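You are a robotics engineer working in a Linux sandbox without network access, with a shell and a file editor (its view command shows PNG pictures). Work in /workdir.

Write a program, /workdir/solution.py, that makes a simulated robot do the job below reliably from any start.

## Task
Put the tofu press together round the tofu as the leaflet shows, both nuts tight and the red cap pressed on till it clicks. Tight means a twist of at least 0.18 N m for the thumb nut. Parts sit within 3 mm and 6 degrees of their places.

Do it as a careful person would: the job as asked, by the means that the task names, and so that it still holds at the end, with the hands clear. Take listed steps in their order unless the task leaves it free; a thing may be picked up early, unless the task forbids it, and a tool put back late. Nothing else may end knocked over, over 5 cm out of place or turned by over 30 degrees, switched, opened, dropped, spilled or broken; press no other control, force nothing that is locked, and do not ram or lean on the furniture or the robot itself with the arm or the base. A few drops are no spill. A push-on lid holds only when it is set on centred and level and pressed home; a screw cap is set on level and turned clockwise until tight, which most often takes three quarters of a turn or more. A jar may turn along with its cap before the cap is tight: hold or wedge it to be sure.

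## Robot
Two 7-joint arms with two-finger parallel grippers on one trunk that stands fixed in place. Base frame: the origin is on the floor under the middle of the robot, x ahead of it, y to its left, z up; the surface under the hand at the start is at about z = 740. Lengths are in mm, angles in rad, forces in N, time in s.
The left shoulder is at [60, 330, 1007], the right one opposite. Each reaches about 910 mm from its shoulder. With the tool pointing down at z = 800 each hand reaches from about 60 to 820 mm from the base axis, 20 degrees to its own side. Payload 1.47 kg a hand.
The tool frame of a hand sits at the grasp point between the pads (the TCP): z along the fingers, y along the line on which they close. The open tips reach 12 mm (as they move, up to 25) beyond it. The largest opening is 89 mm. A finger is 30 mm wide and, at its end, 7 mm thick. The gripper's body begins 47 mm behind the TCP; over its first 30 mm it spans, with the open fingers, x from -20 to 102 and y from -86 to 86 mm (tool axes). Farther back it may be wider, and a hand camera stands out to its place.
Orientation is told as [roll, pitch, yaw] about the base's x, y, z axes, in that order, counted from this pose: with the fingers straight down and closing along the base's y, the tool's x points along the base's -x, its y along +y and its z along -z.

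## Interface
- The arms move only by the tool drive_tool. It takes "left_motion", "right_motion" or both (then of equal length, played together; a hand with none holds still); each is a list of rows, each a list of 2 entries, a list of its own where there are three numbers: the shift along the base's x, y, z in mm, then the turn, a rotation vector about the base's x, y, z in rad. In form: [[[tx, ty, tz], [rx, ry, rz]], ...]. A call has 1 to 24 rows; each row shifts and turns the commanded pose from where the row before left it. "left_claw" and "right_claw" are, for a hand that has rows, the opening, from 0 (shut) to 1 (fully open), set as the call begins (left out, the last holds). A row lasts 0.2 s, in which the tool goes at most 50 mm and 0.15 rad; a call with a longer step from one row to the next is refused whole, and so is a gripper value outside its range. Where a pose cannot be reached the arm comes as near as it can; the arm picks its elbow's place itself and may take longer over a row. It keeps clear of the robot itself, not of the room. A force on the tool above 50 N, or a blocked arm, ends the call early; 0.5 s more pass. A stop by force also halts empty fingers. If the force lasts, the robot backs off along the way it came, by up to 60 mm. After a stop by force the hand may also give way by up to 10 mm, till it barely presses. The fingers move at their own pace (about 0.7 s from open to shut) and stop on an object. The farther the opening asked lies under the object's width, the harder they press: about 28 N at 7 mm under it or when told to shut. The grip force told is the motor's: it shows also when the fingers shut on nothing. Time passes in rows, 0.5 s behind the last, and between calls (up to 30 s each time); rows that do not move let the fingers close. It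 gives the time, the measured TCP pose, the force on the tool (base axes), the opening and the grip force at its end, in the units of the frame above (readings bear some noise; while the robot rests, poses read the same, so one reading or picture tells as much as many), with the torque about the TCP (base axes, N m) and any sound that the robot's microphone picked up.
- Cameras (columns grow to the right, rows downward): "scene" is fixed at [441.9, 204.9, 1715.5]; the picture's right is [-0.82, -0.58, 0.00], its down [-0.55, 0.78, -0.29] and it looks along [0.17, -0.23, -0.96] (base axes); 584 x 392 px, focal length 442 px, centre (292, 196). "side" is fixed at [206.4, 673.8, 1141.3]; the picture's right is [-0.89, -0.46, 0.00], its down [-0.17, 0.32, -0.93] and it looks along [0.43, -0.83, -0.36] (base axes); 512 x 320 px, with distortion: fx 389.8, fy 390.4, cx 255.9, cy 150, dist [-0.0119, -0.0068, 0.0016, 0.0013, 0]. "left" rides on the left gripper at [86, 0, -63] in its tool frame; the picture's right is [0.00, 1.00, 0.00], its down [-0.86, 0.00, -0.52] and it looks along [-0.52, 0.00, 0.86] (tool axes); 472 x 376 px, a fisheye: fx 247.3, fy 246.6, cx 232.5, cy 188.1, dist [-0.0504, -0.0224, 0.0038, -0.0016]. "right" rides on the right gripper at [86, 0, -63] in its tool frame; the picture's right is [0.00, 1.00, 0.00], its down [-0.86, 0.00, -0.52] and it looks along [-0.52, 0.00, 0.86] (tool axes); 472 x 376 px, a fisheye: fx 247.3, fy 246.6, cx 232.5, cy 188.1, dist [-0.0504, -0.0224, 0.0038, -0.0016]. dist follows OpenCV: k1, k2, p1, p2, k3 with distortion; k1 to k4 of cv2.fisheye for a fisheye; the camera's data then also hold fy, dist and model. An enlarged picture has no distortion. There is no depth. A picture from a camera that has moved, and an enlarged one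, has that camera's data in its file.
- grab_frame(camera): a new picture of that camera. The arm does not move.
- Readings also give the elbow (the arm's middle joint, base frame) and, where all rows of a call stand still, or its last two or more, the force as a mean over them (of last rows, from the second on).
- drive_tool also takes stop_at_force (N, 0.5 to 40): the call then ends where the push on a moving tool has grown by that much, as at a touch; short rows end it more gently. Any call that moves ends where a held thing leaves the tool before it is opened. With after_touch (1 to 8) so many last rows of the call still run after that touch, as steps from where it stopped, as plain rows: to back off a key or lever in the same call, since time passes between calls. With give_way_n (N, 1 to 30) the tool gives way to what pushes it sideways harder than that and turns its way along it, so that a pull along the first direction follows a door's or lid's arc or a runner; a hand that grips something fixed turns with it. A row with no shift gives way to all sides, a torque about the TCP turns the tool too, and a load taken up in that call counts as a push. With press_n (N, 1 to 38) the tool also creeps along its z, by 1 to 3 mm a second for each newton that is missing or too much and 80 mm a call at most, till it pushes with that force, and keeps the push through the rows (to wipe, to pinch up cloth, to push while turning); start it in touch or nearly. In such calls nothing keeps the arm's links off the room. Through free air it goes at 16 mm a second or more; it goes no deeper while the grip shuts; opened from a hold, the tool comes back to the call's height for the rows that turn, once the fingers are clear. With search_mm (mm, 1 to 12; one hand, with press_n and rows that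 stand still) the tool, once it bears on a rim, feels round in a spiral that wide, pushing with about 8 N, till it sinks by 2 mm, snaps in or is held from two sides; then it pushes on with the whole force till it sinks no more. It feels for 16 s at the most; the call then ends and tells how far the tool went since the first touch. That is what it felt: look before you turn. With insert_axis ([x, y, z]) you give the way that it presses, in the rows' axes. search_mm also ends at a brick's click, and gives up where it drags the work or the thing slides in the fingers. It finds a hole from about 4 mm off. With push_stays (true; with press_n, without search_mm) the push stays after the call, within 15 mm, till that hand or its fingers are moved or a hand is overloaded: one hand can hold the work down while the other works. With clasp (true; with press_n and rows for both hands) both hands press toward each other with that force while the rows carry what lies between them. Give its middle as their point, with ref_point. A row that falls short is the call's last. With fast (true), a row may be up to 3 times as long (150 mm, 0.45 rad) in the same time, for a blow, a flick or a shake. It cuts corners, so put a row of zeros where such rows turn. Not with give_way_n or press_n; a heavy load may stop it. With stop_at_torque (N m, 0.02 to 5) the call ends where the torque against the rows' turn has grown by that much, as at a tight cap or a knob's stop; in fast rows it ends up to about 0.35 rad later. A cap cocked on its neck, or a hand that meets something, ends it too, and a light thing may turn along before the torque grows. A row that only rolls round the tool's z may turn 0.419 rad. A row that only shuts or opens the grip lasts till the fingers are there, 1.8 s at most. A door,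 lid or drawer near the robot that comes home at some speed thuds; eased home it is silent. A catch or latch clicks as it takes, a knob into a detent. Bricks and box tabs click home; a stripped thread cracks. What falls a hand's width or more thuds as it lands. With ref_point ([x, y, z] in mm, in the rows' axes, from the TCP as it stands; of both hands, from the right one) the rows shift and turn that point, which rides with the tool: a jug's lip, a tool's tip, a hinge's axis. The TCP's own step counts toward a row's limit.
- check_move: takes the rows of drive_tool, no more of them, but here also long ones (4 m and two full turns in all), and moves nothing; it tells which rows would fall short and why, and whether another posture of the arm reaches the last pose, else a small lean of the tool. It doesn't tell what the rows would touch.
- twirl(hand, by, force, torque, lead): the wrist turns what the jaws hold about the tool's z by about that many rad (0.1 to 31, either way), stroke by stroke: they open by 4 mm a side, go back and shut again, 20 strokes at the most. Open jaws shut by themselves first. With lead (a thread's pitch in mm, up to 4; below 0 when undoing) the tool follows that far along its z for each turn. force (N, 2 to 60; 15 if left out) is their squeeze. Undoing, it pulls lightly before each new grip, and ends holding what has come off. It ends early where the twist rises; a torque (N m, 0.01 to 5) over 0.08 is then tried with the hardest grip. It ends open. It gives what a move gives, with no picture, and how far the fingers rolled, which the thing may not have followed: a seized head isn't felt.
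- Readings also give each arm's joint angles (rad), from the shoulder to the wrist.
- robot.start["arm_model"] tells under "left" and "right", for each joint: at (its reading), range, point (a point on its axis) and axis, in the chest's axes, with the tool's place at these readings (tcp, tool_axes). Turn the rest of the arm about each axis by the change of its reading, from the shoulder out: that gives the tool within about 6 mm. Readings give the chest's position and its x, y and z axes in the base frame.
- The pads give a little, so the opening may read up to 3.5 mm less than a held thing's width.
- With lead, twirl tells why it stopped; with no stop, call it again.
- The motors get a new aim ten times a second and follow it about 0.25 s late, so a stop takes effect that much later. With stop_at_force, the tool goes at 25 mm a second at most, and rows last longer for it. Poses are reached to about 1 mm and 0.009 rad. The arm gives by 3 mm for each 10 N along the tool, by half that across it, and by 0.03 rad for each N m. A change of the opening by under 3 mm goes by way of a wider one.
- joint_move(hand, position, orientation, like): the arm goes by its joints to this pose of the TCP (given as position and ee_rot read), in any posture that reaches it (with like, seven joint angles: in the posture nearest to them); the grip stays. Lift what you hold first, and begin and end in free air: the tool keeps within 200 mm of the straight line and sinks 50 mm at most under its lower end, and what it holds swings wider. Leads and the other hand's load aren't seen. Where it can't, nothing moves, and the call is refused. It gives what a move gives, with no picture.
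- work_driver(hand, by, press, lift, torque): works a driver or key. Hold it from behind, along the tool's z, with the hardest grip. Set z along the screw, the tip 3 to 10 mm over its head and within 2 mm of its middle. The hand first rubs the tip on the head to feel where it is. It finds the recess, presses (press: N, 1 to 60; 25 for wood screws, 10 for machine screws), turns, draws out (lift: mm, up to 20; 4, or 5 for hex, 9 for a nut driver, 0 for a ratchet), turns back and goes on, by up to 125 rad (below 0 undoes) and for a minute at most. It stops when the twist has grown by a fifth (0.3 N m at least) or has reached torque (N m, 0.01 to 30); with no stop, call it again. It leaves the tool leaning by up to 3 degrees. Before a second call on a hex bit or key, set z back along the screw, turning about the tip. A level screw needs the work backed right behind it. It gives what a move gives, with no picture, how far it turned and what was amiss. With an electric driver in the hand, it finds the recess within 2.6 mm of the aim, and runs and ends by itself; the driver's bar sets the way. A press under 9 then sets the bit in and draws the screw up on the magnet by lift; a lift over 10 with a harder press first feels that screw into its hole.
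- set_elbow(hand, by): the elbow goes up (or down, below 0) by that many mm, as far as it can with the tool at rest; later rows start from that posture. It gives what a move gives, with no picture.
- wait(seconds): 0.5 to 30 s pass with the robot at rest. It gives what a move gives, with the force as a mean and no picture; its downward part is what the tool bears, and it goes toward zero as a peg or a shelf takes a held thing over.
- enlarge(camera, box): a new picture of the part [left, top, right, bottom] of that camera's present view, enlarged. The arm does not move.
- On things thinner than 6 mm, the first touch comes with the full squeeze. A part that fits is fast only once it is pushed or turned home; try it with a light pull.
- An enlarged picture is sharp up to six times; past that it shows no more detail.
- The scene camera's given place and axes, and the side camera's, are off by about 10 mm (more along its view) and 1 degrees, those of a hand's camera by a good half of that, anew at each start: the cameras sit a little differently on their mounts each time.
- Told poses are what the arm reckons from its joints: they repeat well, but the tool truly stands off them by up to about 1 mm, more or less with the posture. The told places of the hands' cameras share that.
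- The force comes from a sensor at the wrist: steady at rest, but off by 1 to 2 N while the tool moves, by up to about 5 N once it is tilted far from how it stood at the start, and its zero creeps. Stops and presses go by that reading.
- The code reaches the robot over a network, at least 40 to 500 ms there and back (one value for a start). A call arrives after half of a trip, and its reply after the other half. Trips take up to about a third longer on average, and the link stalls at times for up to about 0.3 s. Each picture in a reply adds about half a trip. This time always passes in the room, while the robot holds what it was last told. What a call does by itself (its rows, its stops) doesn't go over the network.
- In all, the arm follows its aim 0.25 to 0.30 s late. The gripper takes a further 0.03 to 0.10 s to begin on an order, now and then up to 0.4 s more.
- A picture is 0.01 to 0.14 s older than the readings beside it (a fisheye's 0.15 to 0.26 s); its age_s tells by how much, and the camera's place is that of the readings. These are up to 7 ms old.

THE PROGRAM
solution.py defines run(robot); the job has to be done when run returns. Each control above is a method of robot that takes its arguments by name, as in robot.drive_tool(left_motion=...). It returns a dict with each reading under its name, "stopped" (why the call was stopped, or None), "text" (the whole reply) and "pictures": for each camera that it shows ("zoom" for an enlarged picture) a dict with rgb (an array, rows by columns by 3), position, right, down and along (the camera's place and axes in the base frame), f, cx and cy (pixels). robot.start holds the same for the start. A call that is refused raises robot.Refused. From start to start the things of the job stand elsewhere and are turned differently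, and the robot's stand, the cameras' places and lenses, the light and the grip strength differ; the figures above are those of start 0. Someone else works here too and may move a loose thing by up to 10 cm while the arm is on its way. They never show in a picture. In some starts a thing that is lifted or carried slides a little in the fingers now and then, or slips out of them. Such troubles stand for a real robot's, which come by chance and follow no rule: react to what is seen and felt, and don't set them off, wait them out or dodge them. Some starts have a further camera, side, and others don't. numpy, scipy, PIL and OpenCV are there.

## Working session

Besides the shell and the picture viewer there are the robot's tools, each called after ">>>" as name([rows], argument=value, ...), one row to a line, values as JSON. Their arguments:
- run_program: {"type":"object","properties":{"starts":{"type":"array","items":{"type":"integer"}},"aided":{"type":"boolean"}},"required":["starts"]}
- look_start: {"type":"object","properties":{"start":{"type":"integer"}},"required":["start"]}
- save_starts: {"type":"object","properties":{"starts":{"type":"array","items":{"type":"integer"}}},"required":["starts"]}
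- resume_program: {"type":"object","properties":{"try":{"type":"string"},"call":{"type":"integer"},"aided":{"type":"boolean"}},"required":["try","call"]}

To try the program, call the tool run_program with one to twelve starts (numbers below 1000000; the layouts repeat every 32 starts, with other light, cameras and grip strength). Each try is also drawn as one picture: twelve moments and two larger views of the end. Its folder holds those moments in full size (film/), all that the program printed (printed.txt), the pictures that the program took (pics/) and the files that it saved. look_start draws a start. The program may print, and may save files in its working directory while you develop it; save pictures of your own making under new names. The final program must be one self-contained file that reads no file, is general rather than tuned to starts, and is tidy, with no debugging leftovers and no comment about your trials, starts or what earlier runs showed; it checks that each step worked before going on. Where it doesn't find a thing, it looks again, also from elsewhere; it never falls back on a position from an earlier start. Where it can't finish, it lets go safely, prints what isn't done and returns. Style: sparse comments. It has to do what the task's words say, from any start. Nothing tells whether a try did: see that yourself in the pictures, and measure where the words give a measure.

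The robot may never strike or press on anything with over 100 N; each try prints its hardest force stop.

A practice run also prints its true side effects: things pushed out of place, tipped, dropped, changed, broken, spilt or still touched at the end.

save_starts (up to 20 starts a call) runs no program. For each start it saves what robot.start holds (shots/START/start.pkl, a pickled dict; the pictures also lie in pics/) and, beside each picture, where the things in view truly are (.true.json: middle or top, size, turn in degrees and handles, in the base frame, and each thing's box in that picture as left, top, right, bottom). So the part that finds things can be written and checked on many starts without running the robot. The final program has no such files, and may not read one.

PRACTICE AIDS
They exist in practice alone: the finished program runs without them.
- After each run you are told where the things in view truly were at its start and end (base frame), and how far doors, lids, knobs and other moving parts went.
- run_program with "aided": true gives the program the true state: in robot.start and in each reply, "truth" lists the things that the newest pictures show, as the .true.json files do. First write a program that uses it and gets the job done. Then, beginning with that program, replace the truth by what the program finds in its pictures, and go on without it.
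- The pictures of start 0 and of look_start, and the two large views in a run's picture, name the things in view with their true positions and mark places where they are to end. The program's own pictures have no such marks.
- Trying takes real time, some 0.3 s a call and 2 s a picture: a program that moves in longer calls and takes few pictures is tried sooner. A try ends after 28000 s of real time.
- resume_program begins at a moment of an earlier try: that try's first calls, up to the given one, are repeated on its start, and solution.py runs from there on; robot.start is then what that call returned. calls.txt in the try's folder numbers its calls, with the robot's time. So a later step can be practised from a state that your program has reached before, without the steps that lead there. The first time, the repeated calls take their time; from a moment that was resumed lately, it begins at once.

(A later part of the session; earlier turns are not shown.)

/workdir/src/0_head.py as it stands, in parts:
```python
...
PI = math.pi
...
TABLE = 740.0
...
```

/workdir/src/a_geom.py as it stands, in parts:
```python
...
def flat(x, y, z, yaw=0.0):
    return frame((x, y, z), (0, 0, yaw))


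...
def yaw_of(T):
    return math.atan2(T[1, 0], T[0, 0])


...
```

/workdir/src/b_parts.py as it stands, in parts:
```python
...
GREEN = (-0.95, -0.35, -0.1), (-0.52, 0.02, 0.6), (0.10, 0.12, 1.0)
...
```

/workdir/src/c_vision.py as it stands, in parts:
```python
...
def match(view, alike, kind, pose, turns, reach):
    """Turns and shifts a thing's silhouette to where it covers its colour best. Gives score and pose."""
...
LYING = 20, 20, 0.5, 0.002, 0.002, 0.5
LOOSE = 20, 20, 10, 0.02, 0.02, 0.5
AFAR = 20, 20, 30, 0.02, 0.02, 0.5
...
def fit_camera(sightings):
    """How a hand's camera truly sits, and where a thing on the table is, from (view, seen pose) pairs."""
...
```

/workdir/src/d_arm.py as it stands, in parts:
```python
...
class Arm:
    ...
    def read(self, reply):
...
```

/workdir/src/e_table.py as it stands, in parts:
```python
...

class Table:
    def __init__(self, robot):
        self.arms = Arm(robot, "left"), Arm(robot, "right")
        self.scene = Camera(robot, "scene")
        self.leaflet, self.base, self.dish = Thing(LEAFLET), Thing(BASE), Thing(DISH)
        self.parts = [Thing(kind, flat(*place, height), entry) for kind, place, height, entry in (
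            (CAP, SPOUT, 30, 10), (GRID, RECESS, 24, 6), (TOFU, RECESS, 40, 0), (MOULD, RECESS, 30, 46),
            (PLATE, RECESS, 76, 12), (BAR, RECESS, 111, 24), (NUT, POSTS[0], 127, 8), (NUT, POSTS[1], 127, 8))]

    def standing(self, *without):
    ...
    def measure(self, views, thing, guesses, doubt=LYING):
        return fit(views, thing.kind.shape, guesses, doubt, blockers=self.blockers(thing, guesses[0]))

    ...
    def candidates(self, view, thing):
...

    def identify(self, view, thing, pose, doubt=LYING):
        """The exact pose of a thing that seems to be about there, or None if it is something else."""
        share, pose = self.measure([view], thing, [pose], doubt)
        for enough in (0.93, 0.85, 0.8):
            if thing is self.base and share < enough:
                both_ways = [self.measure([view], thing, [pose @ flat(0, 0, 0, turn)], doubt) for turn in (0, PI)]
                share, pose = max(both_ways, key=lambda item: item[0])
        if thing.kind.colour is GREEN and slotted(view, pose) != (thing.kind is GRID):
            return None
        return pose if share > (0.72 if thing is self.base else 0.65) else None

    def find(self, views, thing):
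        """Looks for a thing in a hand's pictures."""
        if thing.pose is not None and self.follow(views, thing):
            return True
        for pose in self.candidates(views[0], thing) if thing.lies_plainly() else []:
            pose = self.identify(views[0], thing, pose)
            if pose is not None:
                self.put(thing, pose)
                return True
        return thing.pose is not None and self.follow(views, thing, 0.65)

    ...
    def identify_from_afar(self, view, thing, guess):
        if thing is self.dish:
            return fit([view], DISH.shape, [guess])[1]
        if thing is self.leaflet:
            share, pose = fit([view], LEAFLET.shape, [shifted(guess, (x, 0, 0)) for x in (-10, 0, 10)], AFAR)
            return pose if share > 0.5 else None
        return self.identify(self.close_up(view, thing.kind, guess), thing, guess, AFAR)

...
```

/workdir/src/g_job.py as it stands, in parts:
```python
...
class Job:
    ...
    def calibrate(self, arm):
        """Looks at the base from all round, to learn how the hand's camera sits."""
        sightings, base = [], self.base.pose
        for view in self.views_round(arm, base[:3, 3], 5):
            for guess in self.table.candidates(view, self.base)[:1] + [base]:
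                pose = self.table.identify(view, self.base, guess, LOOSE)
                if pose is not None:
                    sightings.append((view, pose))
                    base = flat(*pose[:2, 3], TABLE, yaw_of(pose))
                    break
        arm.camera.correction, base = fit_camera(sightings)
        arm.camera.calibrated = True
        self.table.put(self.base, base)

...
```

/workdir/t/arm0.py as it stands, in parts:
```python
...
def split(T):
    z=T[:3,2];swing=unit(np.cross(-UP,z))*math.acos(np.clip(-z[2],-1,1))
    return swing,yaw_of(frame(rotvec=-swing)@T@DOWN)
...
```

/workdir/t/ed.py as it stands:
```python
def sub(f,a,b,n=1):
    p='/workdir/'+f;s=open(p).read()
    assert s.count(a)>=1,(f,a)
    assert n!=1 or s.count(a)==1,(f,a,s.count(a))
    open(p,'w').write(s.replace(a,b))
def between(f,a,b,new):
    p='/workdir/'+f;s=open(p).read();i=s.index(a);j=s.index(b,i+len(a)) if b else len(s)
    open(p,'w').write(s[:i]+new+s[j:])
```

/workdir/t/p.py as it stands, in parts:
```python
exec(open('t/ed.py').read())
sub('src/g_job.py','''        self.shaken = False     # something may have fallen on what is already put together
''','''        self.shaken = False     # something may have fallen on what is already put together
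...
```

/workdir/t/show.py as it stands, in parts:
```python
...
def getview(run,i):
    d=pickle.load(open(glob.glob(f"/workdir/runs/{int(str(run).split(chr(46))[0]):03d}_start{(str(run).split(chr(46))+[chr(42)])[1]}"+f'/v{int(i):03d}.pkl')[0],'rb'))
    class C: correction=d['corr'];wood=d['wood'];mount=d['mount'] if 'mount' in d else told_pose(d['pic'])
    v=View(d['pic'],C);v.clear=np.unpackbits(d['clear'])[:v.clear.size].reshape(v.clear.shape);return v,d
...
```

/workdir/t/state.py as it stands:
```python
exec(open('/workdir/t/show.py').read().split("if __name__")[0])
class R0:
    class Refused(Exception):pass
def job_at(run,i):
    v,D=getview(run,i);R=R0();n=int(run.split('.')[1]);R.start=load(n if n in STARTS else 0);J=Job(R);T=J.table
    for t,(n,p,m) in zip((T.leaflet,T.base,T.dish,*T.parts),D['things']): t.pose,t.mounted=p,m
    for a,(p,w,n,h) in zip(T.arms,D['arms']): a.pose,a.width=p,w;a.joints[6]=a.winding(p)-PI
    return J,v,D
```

```bash
cd /workdir && python3 - <<'E'
exec(open('t/ed.py').read())
between('src/e_table.py','    def identify(self, view, thing, pose, doubt=LYING):','        if thing.kind.colour is GREEN and slotted','''    def identify(self, view, thing, guesses, doubt=LYING):
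        """The exact pose of a thing that seems to be about at one of the guesses, or None if it is something else."""
        def best(poses):
            return max((self.measure([view], thing, [pose], doubt) for pose in poses), key=lambda item: item[0])

        share, pose = best(guesses)
        for enough in (0.93, 0.85, 0.8):
            if thing is self.base and share < enough:
                share, pose = best(both_ways(pose))
''')
sub('src/e_table.py','pose = self.identify(views[0], thing, pose)','pose = self.identify(views[0], thing, [pose])')
sub('src/e_table.py','thing, guess, AFAR)','thing, [guess], AFAR)')
sub('src/e_table.py','''class Table:
''','''def both_ways(*poses):
    return [pose @ flat(0, 0, 0, turn) for pose in poses for turn in (0, PI)]


class Table:
''')
between('src/g_job.py','            for guess in self.table.candidates(view, self.base)[:1] + [base]:','        arm.camera.correction, base','''            guesses = [base] + both_ways(*self.table.candidates(view, self.base)[:1])
            pose = self.table.identify(view, self.base, guesses, LOOSE)
            if pose is not None:
                sightings.append((view, pose))
                base = flat(*pose[:2, 3], TABLE, yaw_of(pose))
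''')
E
./build.sh t/debug.py; sed -n 1,30p t/show.py
cat > t/caltest.py <<'E'
exec(open('/workdir/t/state.py').read())
import re,glob,time,sys
for d in sys.argv[1:]:
  for dd in sorted(glob.glob(f'/workdir/runs/{d}*')):
    m=re.match(r'.*/(\d+)_start(\d+)',dd);run=f'{int(m[1])}.{m[2]}'
    L=open(dd+'/trace.txt').read().split('\n')
    for k,l in enumerate(L):
        if '-- calibrate' in l:
            hand=l.split('calibrate ')[1].split()[0]
            ids=[int(x.split(' v')[-1]) for x in L[k:] if f'look {hand} v' in x][:5]
            J,v,D=job_at(run,ids[0]);T=J.table;base=T.base.pose;S=[];t0=time.time();out=[]
            tr=None
            for i in ids:
                v,D=getview(run,i)
                tr=next((t for t in D['truth'] if t['name']=='press base'),tr)
                p=T.identify(v,T.base,[base]+both_ways(*T.candidates(v,T.base)[:1]),LOOSE)
                if p is not None: S.append((v,p));base=flat(*p[:2,3],TABLE,yaw_of(p))
            n=len(S)
            try:
                c,b=fit_camera(S);print(run,hand,n,len(S),(b[:2,3]-tr['centre'][:2]).round(1),c[:3,3].round(1),f'{time.time()-t0:.1f}s',flush=True)
            except Setback as e: print(run,hand,n,'FAIL',flush=True)
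E
python3 t/caltest.py 033_start162 031_start136
```

```text
1924 solution.py
exec(open('/workdir/t/lib.py').read())
KINDS={k.name:k for k in (*NAMES.values(),LEAFLET)}
def getview(run,i):
    d=pickle.load(open(glob.glob(f"/workdir/runs/{int(str(run).split(chr(46))[0]):03d}_start{(str(run).split(chr(46))+[chr(42)])[1]}"+f'/v{int(i):03d}.pkl')[0],'rb'))
    class C: correction=d['corr'];wood=d['wood'];mount=d['mount'] if 'mount' in d else told_pose(d['pic'])
    v=View(d['pic'],C);v.clear=np.unpackbits(d['clear'])[:v.clear.size].reshape(v.clear.shape);return v,d
if __name__=='__main__':
    ims=[]
    for a in sys.argv[2:]:
        r,i=a.split(':') if ':' in a else (sys.argv[1],a)
        v,d=getview(r,i);im=d['pic']['rgb'].copy();held=[a[2] for a in d['arms']]
        for n,p,m in d['things']:
            if p is not None and n not in held: draw(im,v,KINDS[n],p)
        for p,w,n,h in d['arms']:
            if n: draw(im,v,KINDS[n],p@h,(255,0,255))
        im[cv2.morphologyEx(v.clear,cv2.MORPH_GRADIENT,np.ones((2,2)))>0]=(60,60,255);ims.append(im)
    mont(ims,'/workdir/t/a.png',min(len(ims),3))
33.162 left 5 5 [-0.   1.4] [ 2.7 -2.1 -5.5] 7.6s
33.162 right 5 5 [0.5 0.6] [ 0.1  5.8 -4.2] 7.8s
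33.162 right 5 5 [0.6 0.4] [ 0.3  5.8 -4.1] 7.1s
31.136 left 5 5 [-0.9 -0. ] [ 7.8  4.5 -6.9] 9.7s
31.136 left 5 5 [-0.8  0.1] [ 7.6  4.5 -7. ] 8.8s
31.136 right 5 5 [ 0.1 -0. ] [-6.7  7.4  9.5] 8.1s
```

```bash
cd /workdir && cp -r src bak/v2k && python3 t/caltest.py 033_start1[4-9] 033_start2 031_start 2>&1 | tail -60
```

```text
33.142 right 5 5 [0.2 1.7] [ 4.3  2.2 -7.6] 6.2s
33.142 left 5 5 [0.7 0.4] [-9.2  0.2 -1.2] 9.5s
33.16 right 5 5 [0.4 0.6] [-2.7  7.3 -0.5] 8.7s
33.16 left 5 5 [ 0.8 -1.2] [-1.5 -5.   4.6] 6.7s
33.160 right 5 5 [0.4 0.3] [-3.9 -0.6 -0.3] 7.7s
33.160 left 5 5 [1.5 2. ] [1.7 3.9 3.2] 7.1s
33.161 left 5 5 [-0.1  0.1] [ 1.1 -0.5 -3.9] 6.1s
33.161 right 5 5 [ 0.  -0.1] [ 0.3 -6.2 -6.7] 7.4s
33.162 left 5 5 [-0.   1.4] [ 2.7 -2.1 -5.5] 6.6s
33.162 right 5 5 [0.5 0.6] [ 0.1  5.8 -4.2] 6.8s
33.162 right 5 5 [0.6 0.4] [ 0.3  5.8 -4.1] 6.3s
33.164 right 5 5 [-0.5  1.1] [-0.9 -3.7 -3.3] 4.7s
33.164 left 5 5 [0.2 1.1] [-8.5 -5.  -6.4] 7.4s
33.17 left 5 5 [0.1 0.4] [-1.6 -0.1  3.1] 5.1s
33.17 right 5 5 [-0.7 -0.2] [6.6 5.3 2.1] 6.0s
33.173 right 5 5 [-0.6  0.5] [ 3.4 -4.  -7.3] 6.8s
33.173 left 5 5 [0.9 0.3] [-4.7  2.5  4. ] 8.3s
33.18 right 5 5 [-0.2  1.3] [ 2.9  1.2 -0.8] 7.2s
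33.18 left 5 5 [0.8 1.3] [-0.1 -5.7 -0.3] 10.9s
33.19 right 5 5 [-1.  -0.5] [ 1.1  0.6 11.5] 5.9s
33.19 left 5 5 [-0.3  0.2] [-3.2  2.1 -2.9] 7.5s
33.20 left 5 5 [-0.4  0.2] [1.3 4.7 4.1] 6.5s
33.20 right 5 5 [0.5 0.3] [ 3.5 -4.3  9.1] 7.9s
33.21 right 5 5 [-0.7 -0.8] [ 3.5  3.3 -2. ] 4.1s
33.21 left 5 5 [-0.1  0.4] [-4.8 -5.9  2.4] 7.7s
31.136 left 5 5 [-0.9 -0. ] [ 7.8  4.5 -6.9] 9.4s
31.136 left 5 5 [-0.8  0.1] [ 7.6  4.5 -7. ] 8.4s
31.136 right 5 5 [ 0.1 -0. ] [-6.7  7.4  9.5] 8.0s
31.138 left 5 5 [0.  0.1] [ 0.8 -3.6  5.3] 5.3s
31.138 right 5 5 [ 0.3 -0. ] [-3.  -0.3  0.1] 8.0s
31.139 left 5 5 [0.2 0.8] [ 2.9 -4.6 -3.8] 6.2s
31.139 right 5 5 [0.5 0.4] [ 2.1 -4.6  0.8] 6.5s
31.140 left 5 5 [0.3 0.8] [-2.2 -6.6 -6.1] 7.0s
31.140 right 5 5 [-0.3  1.9] [ 4.7  3.  -9.3] 7.1s
31.141 right 5 5 [-0.2  0.9] [ 2.3 -3.9 11.2] 6.7s
31.141 left 5 5 [0.7 1.3] [-3.  -0.2  0.6] 7.9s
31.143 right 5 5 [-0.4 -0.6] [-1.7 -1.4 -0.9] 5.1s
31.143 left 5 5 [-0.9  0.4] [ -5.1  -1.2 -12.6] 9.2s
31.163 right 5 5 [ 1.5 -0.3] [ 3.9 -0.1 -3.3] 5.1s
31.163 left 5 5 [ 0.3 -0.9] [ 0.4 -2.6 -0.8] 8.9s
31.173 right 5 5 [-0.6  0.5] [ 3.4 -4.1 -7.3] 6.9s
31.173 left 5 5 [0.8 0.3] [-4.6  2.5  4. ] 7.4s
```

>>> run_program(starts=[165,166,167,168,169,170,171,172,174,175,48,49], aided=true)

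```text
start 165: the program ran to its end; ended at 853 s after 428 calls; force stops 0; side effects: none; picture: runs/034_start165/film.png
truly, at the start (base frame, mm): press base middle [676.0, -27.0, 807.0], turned -76.0 degrees; drain grid middle [487.0, 211.0, 748.0], turned 161.0 degrees; firm tofu block middle [605.0, 372.0, 758.0], turned 78.0 degrees; tofu mould middle [612.0, -275.0, 769.0], turned 137.0 degrees; press plate middle [678.0, -427.0, 757.0], turned -73.0 degrees; cross bar middle [464.0, -55.0, 748.0], turned 35.0 degrees; thumb nut middle [422.0, 306.0, 749.0], turned -39.0 degrees; thumb nut middle [772.0, -272.0, 749.0], turned -17.0 degrees; spout cap middle [505.0, -239.0, 750.0], turned -131.0 degrees; tofu dish middle [695.0, 210.0, 745.0], turned -90.0 degrees
truly, at the end (base frame, mm): press base middle [677.0, -25.0, 807.0], turned -77.0 degrees; drain grid middle [685.0, -23.0, 772.0], turned 103.0 degrees; firm tofu block middle [686.0, -23.0, 798.0], turned 103.0 degrees; tofu mould middle [686.0, -23.0, 799.0], turned -78.0 degrees; press plate middle [686.0, -23.0, 833.0], turned -78.0 degrees; cross bar middle [684.0, -23.0, 859.0], turned 102.0 degrees; thumb nut middle [666.0, 63.0, 876.0], turned 53.0 degrees; thumb nut middle [704.0, -109.0, 876.0], turned -45.0 degrees; spout cap middle [641.0, -84.0, 780.0], turned 123.0 degrees
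Setback: the plate has slipped out of the right hand.
The press is put together.
calls 428 pictures 110 sim 853 real 1467 cpu 92

start 166: the program ran to its end; ended at 695 s after 379 calls; force stops 0; side effects: none; picture: runs/034_start166/film.png
truly, at the start (base frame, mm): press base middle [545.0, -160.0, 807.0], turned 142.0 degrees; drain grid middle [559.0, 148.0, 748.0], turned -100.0 degrees; firm tofu block middle [716.0, 397.0, 758.0], turned 86.0 degrees; tofu mould middle [829.0, -416.0, 769.0], turned -38.0 degrees; press plate middle [577.0, -355.0, 757.0], turned -16.0 degrees; cross bar middle [765.0, -105.0, 748.0], turned -90.0 degrees; thumb nut middle [539.0, 9.0, 749.0], turned -125.0 degrees; thumb nut middle [793.0, -258.0, 749.0], turned -40.0 degrees; spout cap middle [677.0, -409.0, 750.0], turned -91.0 degrees; tofu dish middle [745.0, 160.0, 745.0], turned -90.0 degrees
truly, at the end (base frame, mm): press base middle [545.0, -160.0, 807.0], turned 142.0 degrees; drain grid middle [540.0, -166.0, 772.0], turned -39.0 degrees; firm tofu block middle [541.0, -167.0, 798.0], turned 142.0 degrees; tofu mould middle [540.0, -166.0, 799.0], turned -38.0 degrees; press plate middle [541.0, -166.0, 833.0], turned -38.0 degrees; cross bar middle [541.0, -166.0, 859.0], turned -39.0 degrees; thumb nut middle [471.0, -112.0, 876.0], turned 174.0 degrees; thumb nut middle [609.0, -221.0, 876.0], turned 85.0 degrees; spout cap middle [536.0, -92.0, 780.0], turned 12.0 degrees
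The press is put together.
calls 379 pictures 92 sim 695 real 1231 cpu 89

start 167: the program ran to its end; ended at 847 s after 467 calls; force stops 0; side effects: none; picture: runs/034_start167/film.png
truly, at the start (base frame, mm): press base middle [499.0, 4.0, 807.0], turned -26.0 degrees; drain grid middle [686.0, 112.0, 748.0], turned 79.0 degrees; firm tofu block middle [727.0, 421.0, 758.0], turned 119.0 degrees; tofu mould middle [880.0, -298.0, 769.0], turned 1.0 degrees; press plate middle [681.0, -433.0, 757.0], turned -64.0 degrees; cross bar middle [822.0, 155.0, 748.0], turned -90.0 degrees; thumb nut middle [554.0, 265.0, 749.0], turned 145.0 degrees; thumb nut middle [766.0, -205.0, 749.0], turned 42.0 degrees; spout cap middle [669.0, -238.0, 750.0], turned 156.0 degrees
truly, at the end (base frame, mm): press base middle [499.0, 3.0, 807.0], turned -26.0 degrees; drain grid middle [503.0, 10.0, 772.0], turned -26.0 degrees; firm tofu block middle [504.0, 10.0, 798.0], turned 154.0 degrees; tofu mould middle [503.0, 10.0, 799.0], turned -26.0 degrees; press plate middle [504.0, 10.0, 833.0], turned -26.0 degrees; cross bar middle [503.0, 10.0, 859.0], turned -26.0 degrees; thumb nut middle [423.0, 49.0, 876.0], turned 143.0 degrees; thumb nut middle [582.0, -28.0, 876.0], turned 143.0 degrees; spout cap middle [523.0, -62.0, 780.0], turned 82.0 degrees
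Setback: the plate has slipped out of the right hand.
The press is put together.
calls 467 pictures 111 sim 847 real 1374 cpu 86

start 168: the program ran to its end; ended at 596 s after 389 calls; force stops 0; side effects: none; picture: runs/034_start168/film.png
truly, at the start (base frame, mm): press base middle [501.0, 19.0, 807.0], turned 176.0 degrees; drain grid middle [591.0, 260.0, 748.0], turned 175.0 degrees; firm tofu block middle [744.0, 142.0, 762.0], turned -116.0 degrees; tofu mould middle [539.0, -143.0, 769.0], turned 153.0 degrees; press plate middle [650.0, -374.0, 757.0], turned 141.0 degrees; cross bar middle [799.0, -68.0, 748.0], turned 94.0 degrees; thumb nut middle [575.0, 367.0, 749.0], turned 51.0 degrees; thumb nut middle [657.0, -229.0, 749.0], turned -135.0 degrees; spout cap middle [773.0, -241.0, 750.0], turned -86.0 degrees; tofu dish middle [744.0, 142.0, 745.0], turned -113.0 degrees
truly, at the end (base frame, mm): press base middle [500.0, 19.0, 807.0], turned 176.0 degrees; drain grid middle [500.0, 11.0, 772.0], turned 176.0 degrees; firm tofu block middle [501.0, 11.0, 798.0], turned 176.0 degrees; tofu mould middle [501.0, 11.0, 799.0], turned 176.0 degrees; press plate middle [501.0, 11.0, 833.0], turned 176.0 degrees; cross bar middle [500.0, 11.0, 859.0], turned 177.0 degrees; thumb nut middle [412.0, 17.0, 876.0], turned 35.0 degrees; thumb nut middle [588.0, 5.0, 876.0], turned -147.0 degrees; spout cap middle [454.0, 70.0, 780.0], turned -140.0 degrees
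The press is put together.
calls 389 pictures 93 sim 596 real 1141 cpu 62

start 169: the program ran to its end; ended at 722 s after 399 calls; force stops 0; side effects: none; picture: runs/034_start169/film.png
truly, at the start (base frame, mm): press base middle [603.0, 49.0, 807.0], turned 24.0 degrees; drain grid middle [483.0, 343.0, 748.0], turned 121.0 degrees; firm tofu block middle [676.0, 467.0, 758.0], turned -46.0 degrees; tofu mould middle [427.0, -145.0, 769.0], turned 170.0 degrees; press plate middle [711.0, -171.0, 757.0], turned -170.0 degrees; cross bar middle [803.0, 52.0, 748.0], turned 90.0 degrees; thumb nut middle [601.0, 337.0, 749.0], turned -34.0 degrees; thumb nut middle [652.0, -385.0, 749.0], turned -14.0 degrees; spout cap middle [479.0, -234.0, 750.0], turned 111.0 degrees; tofu dish middle [695.0, 310.0, 745.0], turned -90.0 degrees
truly, at the end (base frame, mm): press base middle [603.0, 49.0, 807.0], turned 24.0 degrees; drain grid middle [600.0, 56.0, 772.0], turned 24.0 degrees; firm tofu block middle [600.0, 56.0, 798.0], turned -157.0 degrees; tofu mould middle [600.0, 56.0, 799.0], turned -156.0 degrees; press plate middle [599.0, 56.0, 833.0], turned -156.0 degrees; cross bar middle [600.0, 56.0, 859.0], turned 24.0 degrees; thumb nut middle [680.0, 92.0, 876.0], turned -34.0 degrees; thumb nut middle [519.0, 20.0, 876.0], turned 14.0 degrees; spout cap middle [668.0, 25.0, 780.0], turned 90.0 degrees
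The press is put together.
calls 399 pictures 93 sim 722 real 1315 cpu 80

start 170: the program ran to its end; ended at 857 s after 427 calls; force stops 0; side effects: none; picture: runs/034_start170/film.png
truly, at the start (base frame, mm): press base middle [601.0, 8.0, 807.0], turned -154.0 degrees; drain grid middle [451.0, 186.0, 748.0], turned -35.0 degrees; firm tofu block middle [837.0, 232.0, 758.0], turned -109.0 degrees; tofu mould middle [600.0, -222.0, 769.0], turned -116.0 degrees; press plate middle [766.0, -283.0, 757.0], turned 172.0 degrees; cross bar middle [802.0, -23.0, 748.0], turned -101.0 degrees; thumb nut middle [604.0, 300.0, 749.0], turned -45.0 degrees; thumb nut middle [609.0, -401.0, 749.0], turned 5.0 degrees; spout cap middle [765.0, -429.0, 750.0], turned -1.0 degrees
truly, at the end (base frame, mm): press base middle [601.0, 8.0, 807.0], turned -154.0 degrees; drain grid middle [605.0, 1.0, 772.0], turned -155.0 degrees; firm tofu block middle [605.0, 0.0, 798.0], turned -155.0 degrees; tofu mould middle [605.0, 0.0, 799.0], turned -154.0 degrees; press plate middle [605.0, 0.0, 833.0], turned -155.0 degrees; cross bar middle [605.0, 0.0, 859.0], turned -154.0 degrees; thumb nut middle [684.0, 39.0, 876.0], turned -27.0 degrees; thumb nut middle [525.0, -37.0, 876.0], turned 103.0 degrees; spout cap middle [535.0, 30.0, 780.0], turned 20.0 degrees
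The press is put together.
calls 427 pictures 101 sim 856 real 1361 cpu 79

start 171: the program ran to its end; ended at 671 s after 409 calls; force stops 0; side effects: none; picture: runs/034_start171/film.png
truly, at the start (base frame, mm): press base middle [639.0, 77.0, 807.0], turned -85.0 degrees; drain grid middle [480.0, 324.0, 748.0], turned 137.0 degrees; firm tofu block middle [491.0, 183.0, 758.0], turned 69.0 degrees; tofu mould middle [733.0, -247.0, 769.0], turned -167.0 degrees; press plate middle [547.0, -316.0, 757.0], turned 47.0 degrees; cross bar middle [761.0, 69.0, 748.0], turned -94.0 degrees; thumb nut middle [595.0, 267.0, 749.0], turned 85.0 degrees; thumb nut middle [501.0, -146.0, 749.0], turned 59.0 degrees; spout cap middle [640.0, -127.0, 750.0], turned -35.0 degrees; tofu dish middle [695.0, 310.0, 745.0], turned -90.0 degrees
truly, at the end (base frame, mm): press base middle [639.0, 77.0, 807.0], turned -85.0 degrees; drain grid middle [647.0, 78.0, 772.0], turned 95.0 degrees; firm tofu block middle [647.0, 78.0, 798.0], turned 95.0 degrees; tofu mould middle [647.0, 78.0, 799.0], turned -85.0 degrees; press plate middle [647.0, 77.0, 833.0], turned 95.0 degrees; cross bar middle [647.0, 78.0, 859.0], turned -85.0 degrees; thumb nut middle [640.0, 166.0, 876.0], turned -61.0 degrees; thumb nut middle [654.0, -10.0, 876.0], turned 86.0 degrees; spout cap middle [595.0, 23.0, 780.0], turned 12.0 degrees
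The press is put together.
calls 409 pictures 96 sim 671 real 1230 cpu 87

start 172: the program ran to its end; ended at 970 s after 480 calls; force stops 0; side effects: none; picture: runs/034_start172/film.png
truly, at the start (base frame, mm): press base middle [615.0, -10.0, 807.0], turned -93.0 degrees; drain grid middle [397.0, 172.0, 748.0], turned -161.0 degrees; firm tofu block middle [597.0, 232.0, 758.0], turned -91.0 degrees; tofu mould middle [756.0, -310.0, 769.0], turned -93.0 degrees; press plate middle [668.0, -236.0, 757.0], turned -79.0 degrees; cross bar middle [764.0, -14.0, 748.0], turned -82.0 degrees; thumb nut middle [490.0, 38.0, 749.0], turned 174.0 degrees; thumb nut middle [525.0, -206.0, 749.0], turned 87.0 degrees; spout cap middle [780.0, -206.0, 750.0], turned -140.0 degrees; tofu dish middle [695.0, 210.0, 745.0], turned -90.0 degrees
truly, at the end (base frame, mm): press base middle [614.0, -10.0, 807.0], turned -93.0 degrees; drain grid middle [622.0, -11.0, 772.0], turned -92.0 degrees; firm tofu block middle [622.0, -10.0, 798.0], turned -93.0 degrees; tofu mould middle [622.0, -10.0, 799.0], turned -93.0 degrees; press plate middle [622.0, -10.0, 833.0], turned -92.0 degrees; cross bar middle [622.0, -11.0, 859.0], turned -93.0 degrees; thumb nut middle [626.0, 78.0, 876.0], turned -59.0 degrees; thumb nut middle [618.0, -98.0, 876.0], turned 122.0 degrees; spout cap middle [564.0, -58.0, 781.0], turned -57.0 degrees
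Setback: the grid has slipped out of the left hand.
Setback: the plate has slipped out of the right hand.
The press is put together.
calls 480 pictures 124 sim 970 real 1635 cpu 102

start 174: the program ran to its end; ended at 889 s after 457 calls; force stops 0; side effects: none; picture: runs/034_start174/film.png
truly, at the start (base frame, mm): press base middle [705.0, -111.0, 807.0], turned 44.0 degrees; drain grid middle [535.0, 190.0, 748.0], turned 28.0 degrees; firm tofu block middle [678.0, 338.0, 762.0], turned -90.0 degrees; tofu mould middle [487.0, -257.0, 769.0], turned 100.0 degrees; press plate middle [421.0, -100.0, 757.0], turned -83.0 degrees; cross bar middle [793.0, 153.0, 748.0], turned -76.0 degrees; thumb nut middle [506.0, 312.0, 749.0], turned -52.0 degrees; thumb nut middle [711.0, -359.0, 749.0], turned -115.0 degrees; spout cap middle [799.0, -295.0, 750.0], turned -50.0 degrees; tofu dish middle [686.0, 330.0, 745.0], turned -87.0 degrees
truly, at the end (base frame, mm): press base middle [649.0, -140.0, 807.0], turned 58.0 degrees; drain grid middle [643.0, -136.0, 772.0], turned 58.0 degrees; firm tofu block middle [643.0, -135.0, 798.0], turned -122.0 degrees; tofu mould middle [643.0, -135.0, 799.0], turned 58.0 degrees; press plate middle [644.0, -135.0, 833.0], turned -122.0 degrees; cross bar middle [643.0, -135.0, 859.0], turned -122.0 degrees; thumb nut middle [688.0, -61.0, 876.0], turned -46.0 degrees; thumb nut middle [596.0, -210.0, 876.0], turned 3.0 degrees; spout cap middle [716.0, -122.0, 780.0], turned 2.0 degrees
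The press is put together.
calls 457 pictures 105 sim 889 real 1474 cpu 92

start 175: the program ran to its end; ended at 722 s after 406 calls; force stops 0; side effects: none; picture: runs/034_start175/film.png
truly, at the start (base frame, mm): press base middle [499.0, -93.0, 807.0], turned -31.0 degrees; drain grid middle [585.0, 156.0, 748.0], turned -17.0 degrees; firm tofu block middle [439.0, 248.0, 758.0], turned -144.0 degrees; tofu mould middle [826.0, -487.0, 769.0], turned -158.0 degrees; press plate middle [744.0, -127.0, 757.0], turned -129.0 degrees; cross bar middle [850.0, 61.0, 748.0], turned 82.0 degrees; thumb nut middle [712.0, 402.0, 749.0], turned 127.0 degrees; thumb nut middle [497.0, -289.0, 749.0], turned 154.0 degrees; spout cap middle [646.0, -480.0, 750.0], turned 60.0 degrees; tofu dish middle [745.0, 160.0, 745.0], turned -90.0 degrees
truly, at the end (base frame, mm): press base middle [498.0, -92.0, 807.0], turned -30.0 degrees; drain grid middle [503.0, -85.0, 772.0], turned -30.0 degrees; firm tofu block middle [504.0, -84.0, 798.0], turned -30.0 degrees; tofu mould middle [503.0, -84.0, 799.0], turned -30.0 degrees; press plate middle [504.0, -84.0, 833.0], turned 149.0 degrees; cross bar middle [502.0, -85.0, 859.0], turned 150.0 degrees; thumb nut middle [427.0, -41.0, 876.0], turned -131.0 degrees; thumb nut middle [578.0, -129.0, 876.0], turned 138.0 degrees; spout cap middle [517.0, -159.0, 780.0], turned 70.0 degrees
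The press is put together.
calls 406 pictures 97 sim 722 real 1234 cpu 83

start 48: the program ran to its end; ended at 754 s after 433 calls; force stops 0; side effects: none; picture: runs/034_start48/film.png
truly, at the start (base frame, mm): press base middle [517.0, -49.0, 807.0], turned -90.0 degrees; drain grid middle [610.0, 375.0, 748.0], turned 65.0 degrees; firm tofu block middle [705.0, 46.0, 758.0], turned 108.0 degrees; tofu mould middle [662.0, -522.0, 769.0], turned -162.0 degrees; press plate middle [640.0, -273.0, 757.0], turned -9.0 degrees; cross bar middle [715.0, -63.0, 748.0], turned -172.0 degrees; thumb nut middle [522.0, 134.0, 749.0], turned 123.0 degrees; thumb nut middle [675.0, -356.0, 749.0], turned -20.0 degrees; spout cap middle [502.0, -217.0, 750.0], turned 65.0 degrees; tofu dish middle [695.0, 210.0, 745.0], turned -90.0 degrees
truly, at the end (base frame, mm): press base middle [517.0, -49.0, 807.0], turned -90.0 degrees; drain grid middle [525.0, -48.0, 772.0], turned 90.0 degrees; firm tofu block middle [525.0, -49.0, 798.0], turned 90.0 degrees; tofu mould middle [525.0, -49.0, 799.0], turned -90.0 degrees; press plate middle [525.0, -49.0, 833.0], turned 90.0 degrees; cross bar middle [526.0, -48.0, 859.0], turned -90.0 degrees; thumb nut middle [525.0, 39.0, 876.0], turned 170.0 degrees; thumb nut middle [525.0, -137.0, 876.0], turned -10.0 degrees; spout cap middle [469.0, -99.0, 780.0], turned 109.0 degrees
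Setback: the tofu has slipped out of the left hand.
The press is put together.
calls 433 pictures 107 sim 754 real 1317 cpu 100

start 49: the program ran to its end; ended at 631 s after 393 calls; force stops 0; side effects: none; picture: runs/034_start49/film.png
truly, at the start (base frame, mm): press base middle [656.0, 38.0, 807.0], turned -97.0 degrees; drain grid middle [528.0, 347.0, 748.0], turned 179.0 degrees; firm tofu block middle [499.0, 82.0, 758.0], turned 55.0 degrees; tofu mould middle [486.0, -202.0, 769.0], turned 133.0 degrees; press plate middle [706.0, -195.0, 757.0], turned 64.0 degrees; cross bar middle [784.0, 181.0, 748.0], turned 88.0 degrees; thumb nut middle [432.0, 204.0, 749.0], turned -12.0 degrees; thumb nut middle [598.0, -216.0, 749.0], turned -4.0 degrees; spout cap middle [634.0, -386.0, 750.0], turned -115.0 degrees
truly, at the end (base frame, mm): press base middle [654.0, 39.0, 807.0], turned -97.0 degrees; drain grid middle [662.0, 37.0, 772.0], turned 83.0 degrees; firm tofu block middle [663.0, 37.0, 798.0], turned 83.0 degrees; tofu mould middle [662.0, 38.0, 799.0], turned 83.0 degrees; press plate middle [662.0, 38.0, 833.0], turned 83.0 degrees; cross bar middle [663.0, 38.0, 859.0], turned 83.0 degrees; thumb nut middle [673.0, 125.0, 876.0], turned 114.0 degrees; thumb nut middle [651.0, -50.0, 876.0], turned 26.0 degrees; spout cap middle [600.0, -5.0, 780.0], turned -79.0 degrees
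The press is put together.
calls 393 pictures 93 sim 631 real 1232 cpu 76
```

```bash
cd /workdir && cat src/a_geom.py src/d_arm.py
```

```text
# ---------------------------------------------------------------- geometry

def frame(xyz=(0, 0, 0), rotvec=(0, 0, 0)):
    T = np.eye(4)
    T[:3, :3] = cv2.Rodrigues(np.array(rotvec, float))[0]
    T[:3, 3] = xyz
    return T


def flat(x, y, z, yaw=0.0):
    return frame((x, y, z), (0, 0, yaw))


def inv(T):
    out = np.eye(4)
    out[:3, :3] = T[:3, :3].T
    out[:3, 3] = -T[:3, :3].T @ T[:3, 3]
    return out


def apply(T, points):
    return np.asarray(points, float) @ T[:3, :3].T + T[:3, 3]


def shifted(T, by):
    out = T.copy()
    out[:3, 3] += by
    return out


def raised(T, dz):
    return shifted(T, (0, 0, dz))


def turned(T, rotvec, about):
    return frame(about, rotvec) @ shifted(T, np.negative(about))


def turn_of(T):
    return Rotation.from_matrix(T[:3, :3]).as_rotvec()


def yaw_of(T):
    return math.atan2(T[1, 0], T[0, 0])


def tilt_of(T):
    return math.acos(np.clip(T[2, 2], -1, 1))


def wrap(angle, period=2 * PI):
    return (angle + period / 2) % period - period / 2


def unit(v):
    return v / np.maximum(norm(v, axis=-1, keepdims=True), 1e-9)


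def rect(length, width, x=0.0, y=0.0, cut=0.0):
    a, b = length / 2, width / 2
    if cut:
        half = np.array([(a, cut - b), (a, b - cut), (a - cut, b), (cut - a, b)])
    else:
        half = np.array([(a, -b), (a, b)])
    return np.vstack([half, -half]) + (x, y)


def disc(diameter, x=0.0, y=0.0, sides=32):
    t = (np.arange(sides) + 0.5) * 2 * PI / sides
    return np.c_[np.cos(t), np.sin(t)] * diameter / 2 / math.cos(PI / sides) + (x, y)


class Shape:
    """Convex solids, and points on the edges by which a camera can follow them."""

    def __init__(self, step=2.5):
        self.step = step
        self.solids, self.blocks, self.corners = [], [], []
        self.edges = np.zeros((0, 13))

    def edge(self, a, b, n1, n2, crease):
        count = max(1, int(norm(b - a) / self.step + 0.37))
        points = a + np.outer((np.arange(count) + 0.5) / count, b - a)
        rest = np.tile(np.r_[unit(b - a), n1, n2, crease], (count, 1))
        self.edges = np.vstack([self.edges, np.c_[points, rest]])

    def solid(self, *levels, crease=False, outline=True, opaque=True):
        """A solid through (outline, height) levels, from the bottom up."""
        rings = [np.c_[ring, np.full(len(ring), z)] for ring, z in levels]
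        count = len(rings[0])
        faces = [np.tile(-UP, (count, 1))]
        faces += [unit(np.cross(np.roll(a, -1, 0) - a, b - a)) for a, b in zip(rings, rings[1:])]
        faces += [np.tile(UP, (count, 1))]
        for k, ring in enumerate(rings if outline else []):
            for i in range(count):
                self.edge(ring[i], ring[(i + 1) % count], faces[k][i], faces[k + 1][i], crease)
                if k + 1 < len(rings):
                    self.edge(ring[i], rings[k + 1][i], faces[k + 1][i - 1], faces[k + 1][i], False)
        if opaque:
            normals = np.vstack([-UP, *faces[1:-1], UP])
            through = np.vstack([rings[0][0], *rings[:-1], rings[-1][0]])
            self.solids.append((normals, (normals * through).sum(1)))
            self.blocks.append(np.vstack(rings))
        if outline:
            self.corners.append(np.vstack(rings))
        return self

    def prism(self, ring, bottom, top, **options):
        return self.solid((ring, bottom), (ring, top), **options)

    def mark(self, ring, z, facing=1):
        """The rim of a hole in a level face."""
        ring = np.c_[ring, np.full(len(ring), z)]
        for a, b in zip(ring, np.roll(ring, -1, 0)):
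            self.edge(a, b, UP * facing, UP * facing, True)
        return self

    def hides(self, points, eye, grow):
        hidden = np.zeros(len(points), bool)
        for normals, offsets in self.solids:
            room = offsets + grow - points @ normals.T
            rate = (eye - points) @ normals.T
            rate[np.abs(rate) < 1e-9] = 1e-9
            t = room / rate
            enter = np.maximum(np.where(rate < 0, t, 0).max(1), 0)
            leave = np.minimum(np.where(rate > 0, t, 1).min(1), 1)
            hidden |= enter < leave
        return hidden

    def facing(self, eye):
        """Indices of the edge points that show from the eye."""
        e = self.edges
        ray = unit(eye - e[:, :3])
        a, b = (ray * e[:, 6:9]).sum(1), (ray * e[:, 9:12]).sum(1)
        index = np.flatnonzero((a * b < 0) | ((np.minimum(a, b) > 0.1) & (e[:, 12] > 0)))
        return index[~self.hides(e[index, :3], eye, -0.05)]


class Boxes:
    """Boxes (x0, x1, y0, y1, z0, z1) that stand for a body when clearances are reckoned."""

    def __init__(self, *boxes):
        limits = np.array(boxes, float).reshape(-1, 3, 2)
        self.middle, self.half = limits.mean(2), (limits[..., 1] - limits[..., 0]) / 2
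        self.corners = np.array([list(itertools.product(*box)) for box in limits])
        self.points = np.vstack([np.linspace(a, b, int(norm(b - a) / 7) + 2) for box in self.corners
                                 for a, b in itertools.combinations(box, 2) if (a != b).sum() == 1])
        self.centre = (self.points.min(0) + self.points.max(0)) / 2
        self.radius = norm(self.points - self.centre, axis=1).max()

    def lowest(self, pose):
        return apply(pose, self.corners)[..., 2].min()

    def distance(self, points):
        out = np.abs(points[:, None] - self.middle) - self.half
        return (norm(np.maximum(out, 0), axis=2) + np.minimum(out.max(2), 0)).min()

    def gap(self, other, relative):
        """Distance to another body that stands at the given pose relative to this one."""
        far = self.distance(apply(relative, [other.centre])) - other.radius
        if far > 60:
            return far
        return min(self.distance(apply(relative, other.points)),
                   other.distance(apply(inv(relative), self.corners.reshape(-1, 3))))


# ---------------------------------------------------------------- the arms

DOWN = np.diag([-1.0, 1.0, -1.0, 1.0])
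STILL = (0, 0, 0), (0, 0, 0)
PADS = 0, 0, 15
WIDEST = 88.9
STRETCH = 641.0     # from shoulder to wrist, with some in reserve


def tip(width):
    """How far the fingers reach beyond the TCP at this opening."""
    return math.sqrt(55 ** 2 - (width / 2 - 9) ** 2) - 30


@functools.lru_cache(None)
def hand_bodies(width):
    """The fingers, and the rest of the hand."""
    end, inner = tip(width), width / 2
    finger = [(-16, 16, inner, inner + thick, end - back, end - front)
              for thick, front, back in ((7, 0, 18), (14, 18, 40), (24, 40, 62))]
    knuckle = 60 + 0.3 * width
    return (Boxes(*finger, *((x0, x1, -y1, -y0, z0, z1) for x0, x1, y0, y1, z0, z1 in finger)),
            Boxes((-8, 8, -knuckle, knuckle, end - 100, end - 62), (-26, 26, -52, 52, -85, -47),
                  (-38, 38, -52, 52, -150, -85), (-56, -30, -17, 17, -122, -78), (74, 110, -17, 17, -96, -57),
                  (30, 80, -7, 7, -130, -85), (-48, 48, -48, 48, -290, -150)))


def swing_and_yaw(pose):
    axis = pose[:3, 2]
    swing = unit(np.cross(-UP, axis)) * math.acos(np.clip(-axis[2], -1, 1))
    return swing, yaw_of(frame(rotvec=-swing) @ pose @ DOWN)


def tool_pose(position, yaw, swing=(0, 0, 0)):
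    return frame(position, swing) @ flat(0, 0, 0, yaw) @ DOWN


def rows_between(poses):
    return [(b[:3, 3] - a[:3, 3], turn_of(b @ inv(a))) for a, b in zip(poses, poses[1:])]


class Arm:
    def __init__(self, robot, name):
        self.robot, self.name = robot, name
        self.side = 1 if name == "left" else -1
        self.shoulder = np.add(robot.start["chest position"], robot.start["arm_model"][name]["point"][0])
        self.camera = Camera(robot, name, (0.2, 0.21, 0.8, 0.91))
        self.load = self.held = None    # the thing in the fingers, and its pose in the tool's frame
        self.grasp = self.pose = None
        self.clicked = False
        self.read(robot.start)

    def read(self, reply):
        def own(key):
            return np.array(reply[f"{self.name}_{key}"], float)
        pose = frame(own("position"), Rotation.from_euler("xyz", own("ee_rot")).as_rotvec()) @ DOWN
        if self.pose is not None:
            self.camera.mount = pose @ inv(self.pose) @ self.camera.mount
        self.pose, self.joints = pose, own("joint angles")
        self.force, self.twist, self.elbow = own("wrist_force"), own("moment")[2], own("elbow")
        self.width, self.squeeze = float(own("width")), float(own("grasp_force"))

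    def bearing(self, point):
        return math.atan2(point[1] - self.shoulder[1], point[0] - self.shoulder[0])

    def winding(self, pose):
        """Roughly how far the last joint is from its lower stop at this pose."""
        return self.side * (swing_and_yaw(pose)[1] - self.bearing(pose[:3, 3])) % (2 * PI)

    def upright(self, position, winding):
        return tool_pose(position, self.bearing(position) + self.side * winding)

    def wrist(self, pose):
        flange, axis = apply(pose, (0, 0, -247)), pose[:3, 2]
        inward = self.shoulder - flange
        return flange + 76 * unit(inward - axis * (inward @ axis))

    def slack(self, pose):
        return STRETCH - norm(self.wrist(pose) - self.shoulder)

    def reaches(self, pose, lift=0.0):
        return min(self.slack(pose), self.slack(raised(pose, lift))) > 0 and 0.3 < self.winding(pose) < 5.8

    def drawn_in(self, pose):
        for _ in range(100):
            if self.slack(pose) > 0:
                break
            pose = shifted(pose, 3 * unit((self.shoulder - pose[:3, 3]) * (1, 1, 0)))
        return pose

    def course(self, goal, start=None):
        """Poses on the straight way to the goal, turning the way that the last joint allows."""
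        winding = self.winding(self.pose if start is None else start)
        if start is None:
            start, winding = self.pose, self.joints[6] + PI + wrap(winding - self.joints[6] - PI)
        a, b = (np.r_[pose[:3, 3], self.bearing(pose[:3, 3]) + self.side * wound, swing_and_yaw(pose)[0]]
                for pose, wound in ((start, winding), (goal, self.winding(goal))))
        count = max(norm((b - a)[:3]) / 35, norm((b - a)[3:]) / 0.135)
        return [tool_pose(v[:3], v[3], v[4:]) for v in np.linspace(a, b, int(count) + 2)]

    def can_pass(self, *poses):
        way = [self.pose]
        for start, goal in zip((None, *poses), poses):
            way += self.course(goal, start)[:0:-10][::-1]
        try:
            reply = self.robot.check_move(**{f"{self.name}_motion": np.array(rows_between(way)).tolist()})
        except self.robot.Refused:
            return False
        return not any("fall short" in key for key in reply)

    def drive(self, rows, **options):
        reply = self.robot.drive_tool(**{f"{self.name}_motion": np.array(rows, float).tolist()}, **options)
        self.read(reply)
        self.clicked |= any(sound in str(reply.get("heard")) for sound in ("click", "snap"))
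        stopped = reply["stopped"]
        if self.load and not self.holds():
            part = self.release()
            part.lose()
            self.grip(self.grasp.width + 7)
            raise Setback(f"the {part.kind.name} has slipped out of the {self.name} hand")
        if stopped and ("left the tool" in stopped or not any(key.startswith("stop_at") for key in options)):
            raise Setback(f"the {self.name} hand was stopped: {stopped.split(';')[0]}")
        return reply

    def holds(self):
        """Whether the fingers press on something. A grip may go slack for a moment and still hold."""
        if self.squeeze < 1:
            self.read(self.robot.wait(seconds=1.5))
        return self.squeeze >= 1

    def droops(self):
        """The load's pose in the tool's frame, and those that it may swing to if it is held far from its middle."""
        lever = np.cross(apply(self.held, self.load.kind.body.centre) - PADS, -self.pose[2, :3])[1]
        return [turned(self.held, (0, math.copysign(swing, lever), 0), PADS)
                for swing in np.linspace(0, 0.8, 6 if abs(lever) > 38 else 1)]

    def release(self):
        part, self.load = self.load, None
        part.pose = self.pose @ self.held
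        return part

    def lift_elbow(self):
        """Keeps the elbow over the line from shoulder to wrist, and so away from the walls."""
        for _ in range(6):
            if abs(np.sin(self.joints[1:3]).prod()) < 0.2:
                break
            before = self.elbow
            self.read(self.robot.set_elbow(hand=self.name, by=200))
            if norm(self.elbow - before) < 3:
                break

    def wrist_flipped(self):
        return abs(self.joints[4]) > PI / 2 or self.joints[5] < 0

    def untwist(self, goal):
        """Goes by the joints to an upright pose near the shoulder, in the plain posture."""
        like = [-self.side * self.bearing(goal[:3, 3]), -0.8, 0, 2.6, 0, 1.4, self.winding(goal) - PI]
        angles = Rotation.from_rotvec(turn_of(goal @ DOWN)).as_euler("xyz")
        with contextlib.suppress(self.robot.Refused):
            self.read(self.robot.joint_move(hand=self.name, position=goal[:3, 3].tolist(),
                                            orientation=angles.tolist(), like=like))

    def sweep(self, poses):
        """Follows a long way in legs, with the elbow kept up."""
        start = self.bearing(self.pose[:3, 3])
        for _, (*leg,) in itertools.groupby(poses, lambda pose: int((self.bearing(pose[:3, 3]) - start) / 0.3)):
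            self.lift_elbow()
            self.follow(leg, rest=2 * (leg[-1] is poses[-1]))

    def follow(self, poses, rest=0, **options):
        rows = []
        for shift, turn in rows_between([self.pose, *poses]):
            count = int(max(norm(shift) / 49, norm(turn) / 0.149)) + 1
            rows += [(shift / count, turn / count)] * count
        rows += [STILL] * rest
        for first in range(0, len(rows), 24):
            if self.drive(rows[first:first + 24], **options)["stopped"]:
                raise Setback(f"the {self.name} hand met something on its way")

    def settle(self, goal, steps):
        """Comes down to the goal in steps, so that the scatter of the joints averages out."""
        self.follow([raised(goal, 2 * steps)], rest=2, stop_at_force=8)
        for step in range(steps):
            (shift, turn), = rows_between([self.pose, raised(goal, 2 * (steps - step))])
            gain = 1 if norm(shift) > 2 else 1 / (step + 2)
            self.drive([(gain * shift - 2 * UP, gain * turn), STILL])
        if norm(goal[:3, 3] - self.pose[:3, 3]) > 3:
            raise Setback(f"the {self.name} hand falls short of its aim")

    def feel(self, shift, force, step=1.0):
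        """Goes that far, or till it meets this force."""
        count = int(norm(shift) / step) + 1
        for first in range(0, count, 24):
            reply = self.drive([(shift / count, (0, 0, 0))] * min(24, count - first), stop_at_force=force)
            if reply["stopped"]:
                break
        return reply

    def stroke(self, way=1):
        """How far the wrist can still roll clockwise, or the other way."""
        return 2.65 + way * self.side * self.joints[6]

    def spin(self, angle, lead=0.0, **options):
        """Rolls the upright hand clockwise. Tells whether it was stopped."""
        count = int(abs(angle) / (0.14 if "ref_point" in options else 0.41)) + 1
        row = -UP * lead * angle / count / (2 * PI), -UP * angle / count
        return bool(self.drive([row] * count, **options)["stopped"])

    def grip(self, width):
        self.drive([STILL] * 3, **{f"{self.name}_claw": float(np.clip(width / WIDEST, 0, 1))})

    def rise(self, height):
        stages = np.linspace(0, height, int(height / 30) + 2)[1:]
        self.follow([self.drawn_in(raised(self.pose, dz)) for dz in stages], rest=2)

    def mask(self, view, own):
        """Leaves this arm out of account in a picture."""
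        fingers, rest = hand_bodies(round(self.width))
        view.cover(self.pose, fingers.corners, 1.5 if own and self.camera.calibrated else 8)
        if not own:
            view.cover(self.pose, rest.corners, 8)
            cube = np.array(list(itertools.product((-50, 50), repeat=3)))
            joints = self.shoulder, self.elbow, self.wrist(self.pose), apply(self.pose, (0, 0, -247))
            view.cover(np.eye(4), [np.vstack([a + cube, b + cube]) for a, b in zip(joints, joints[1:])], 8)
```

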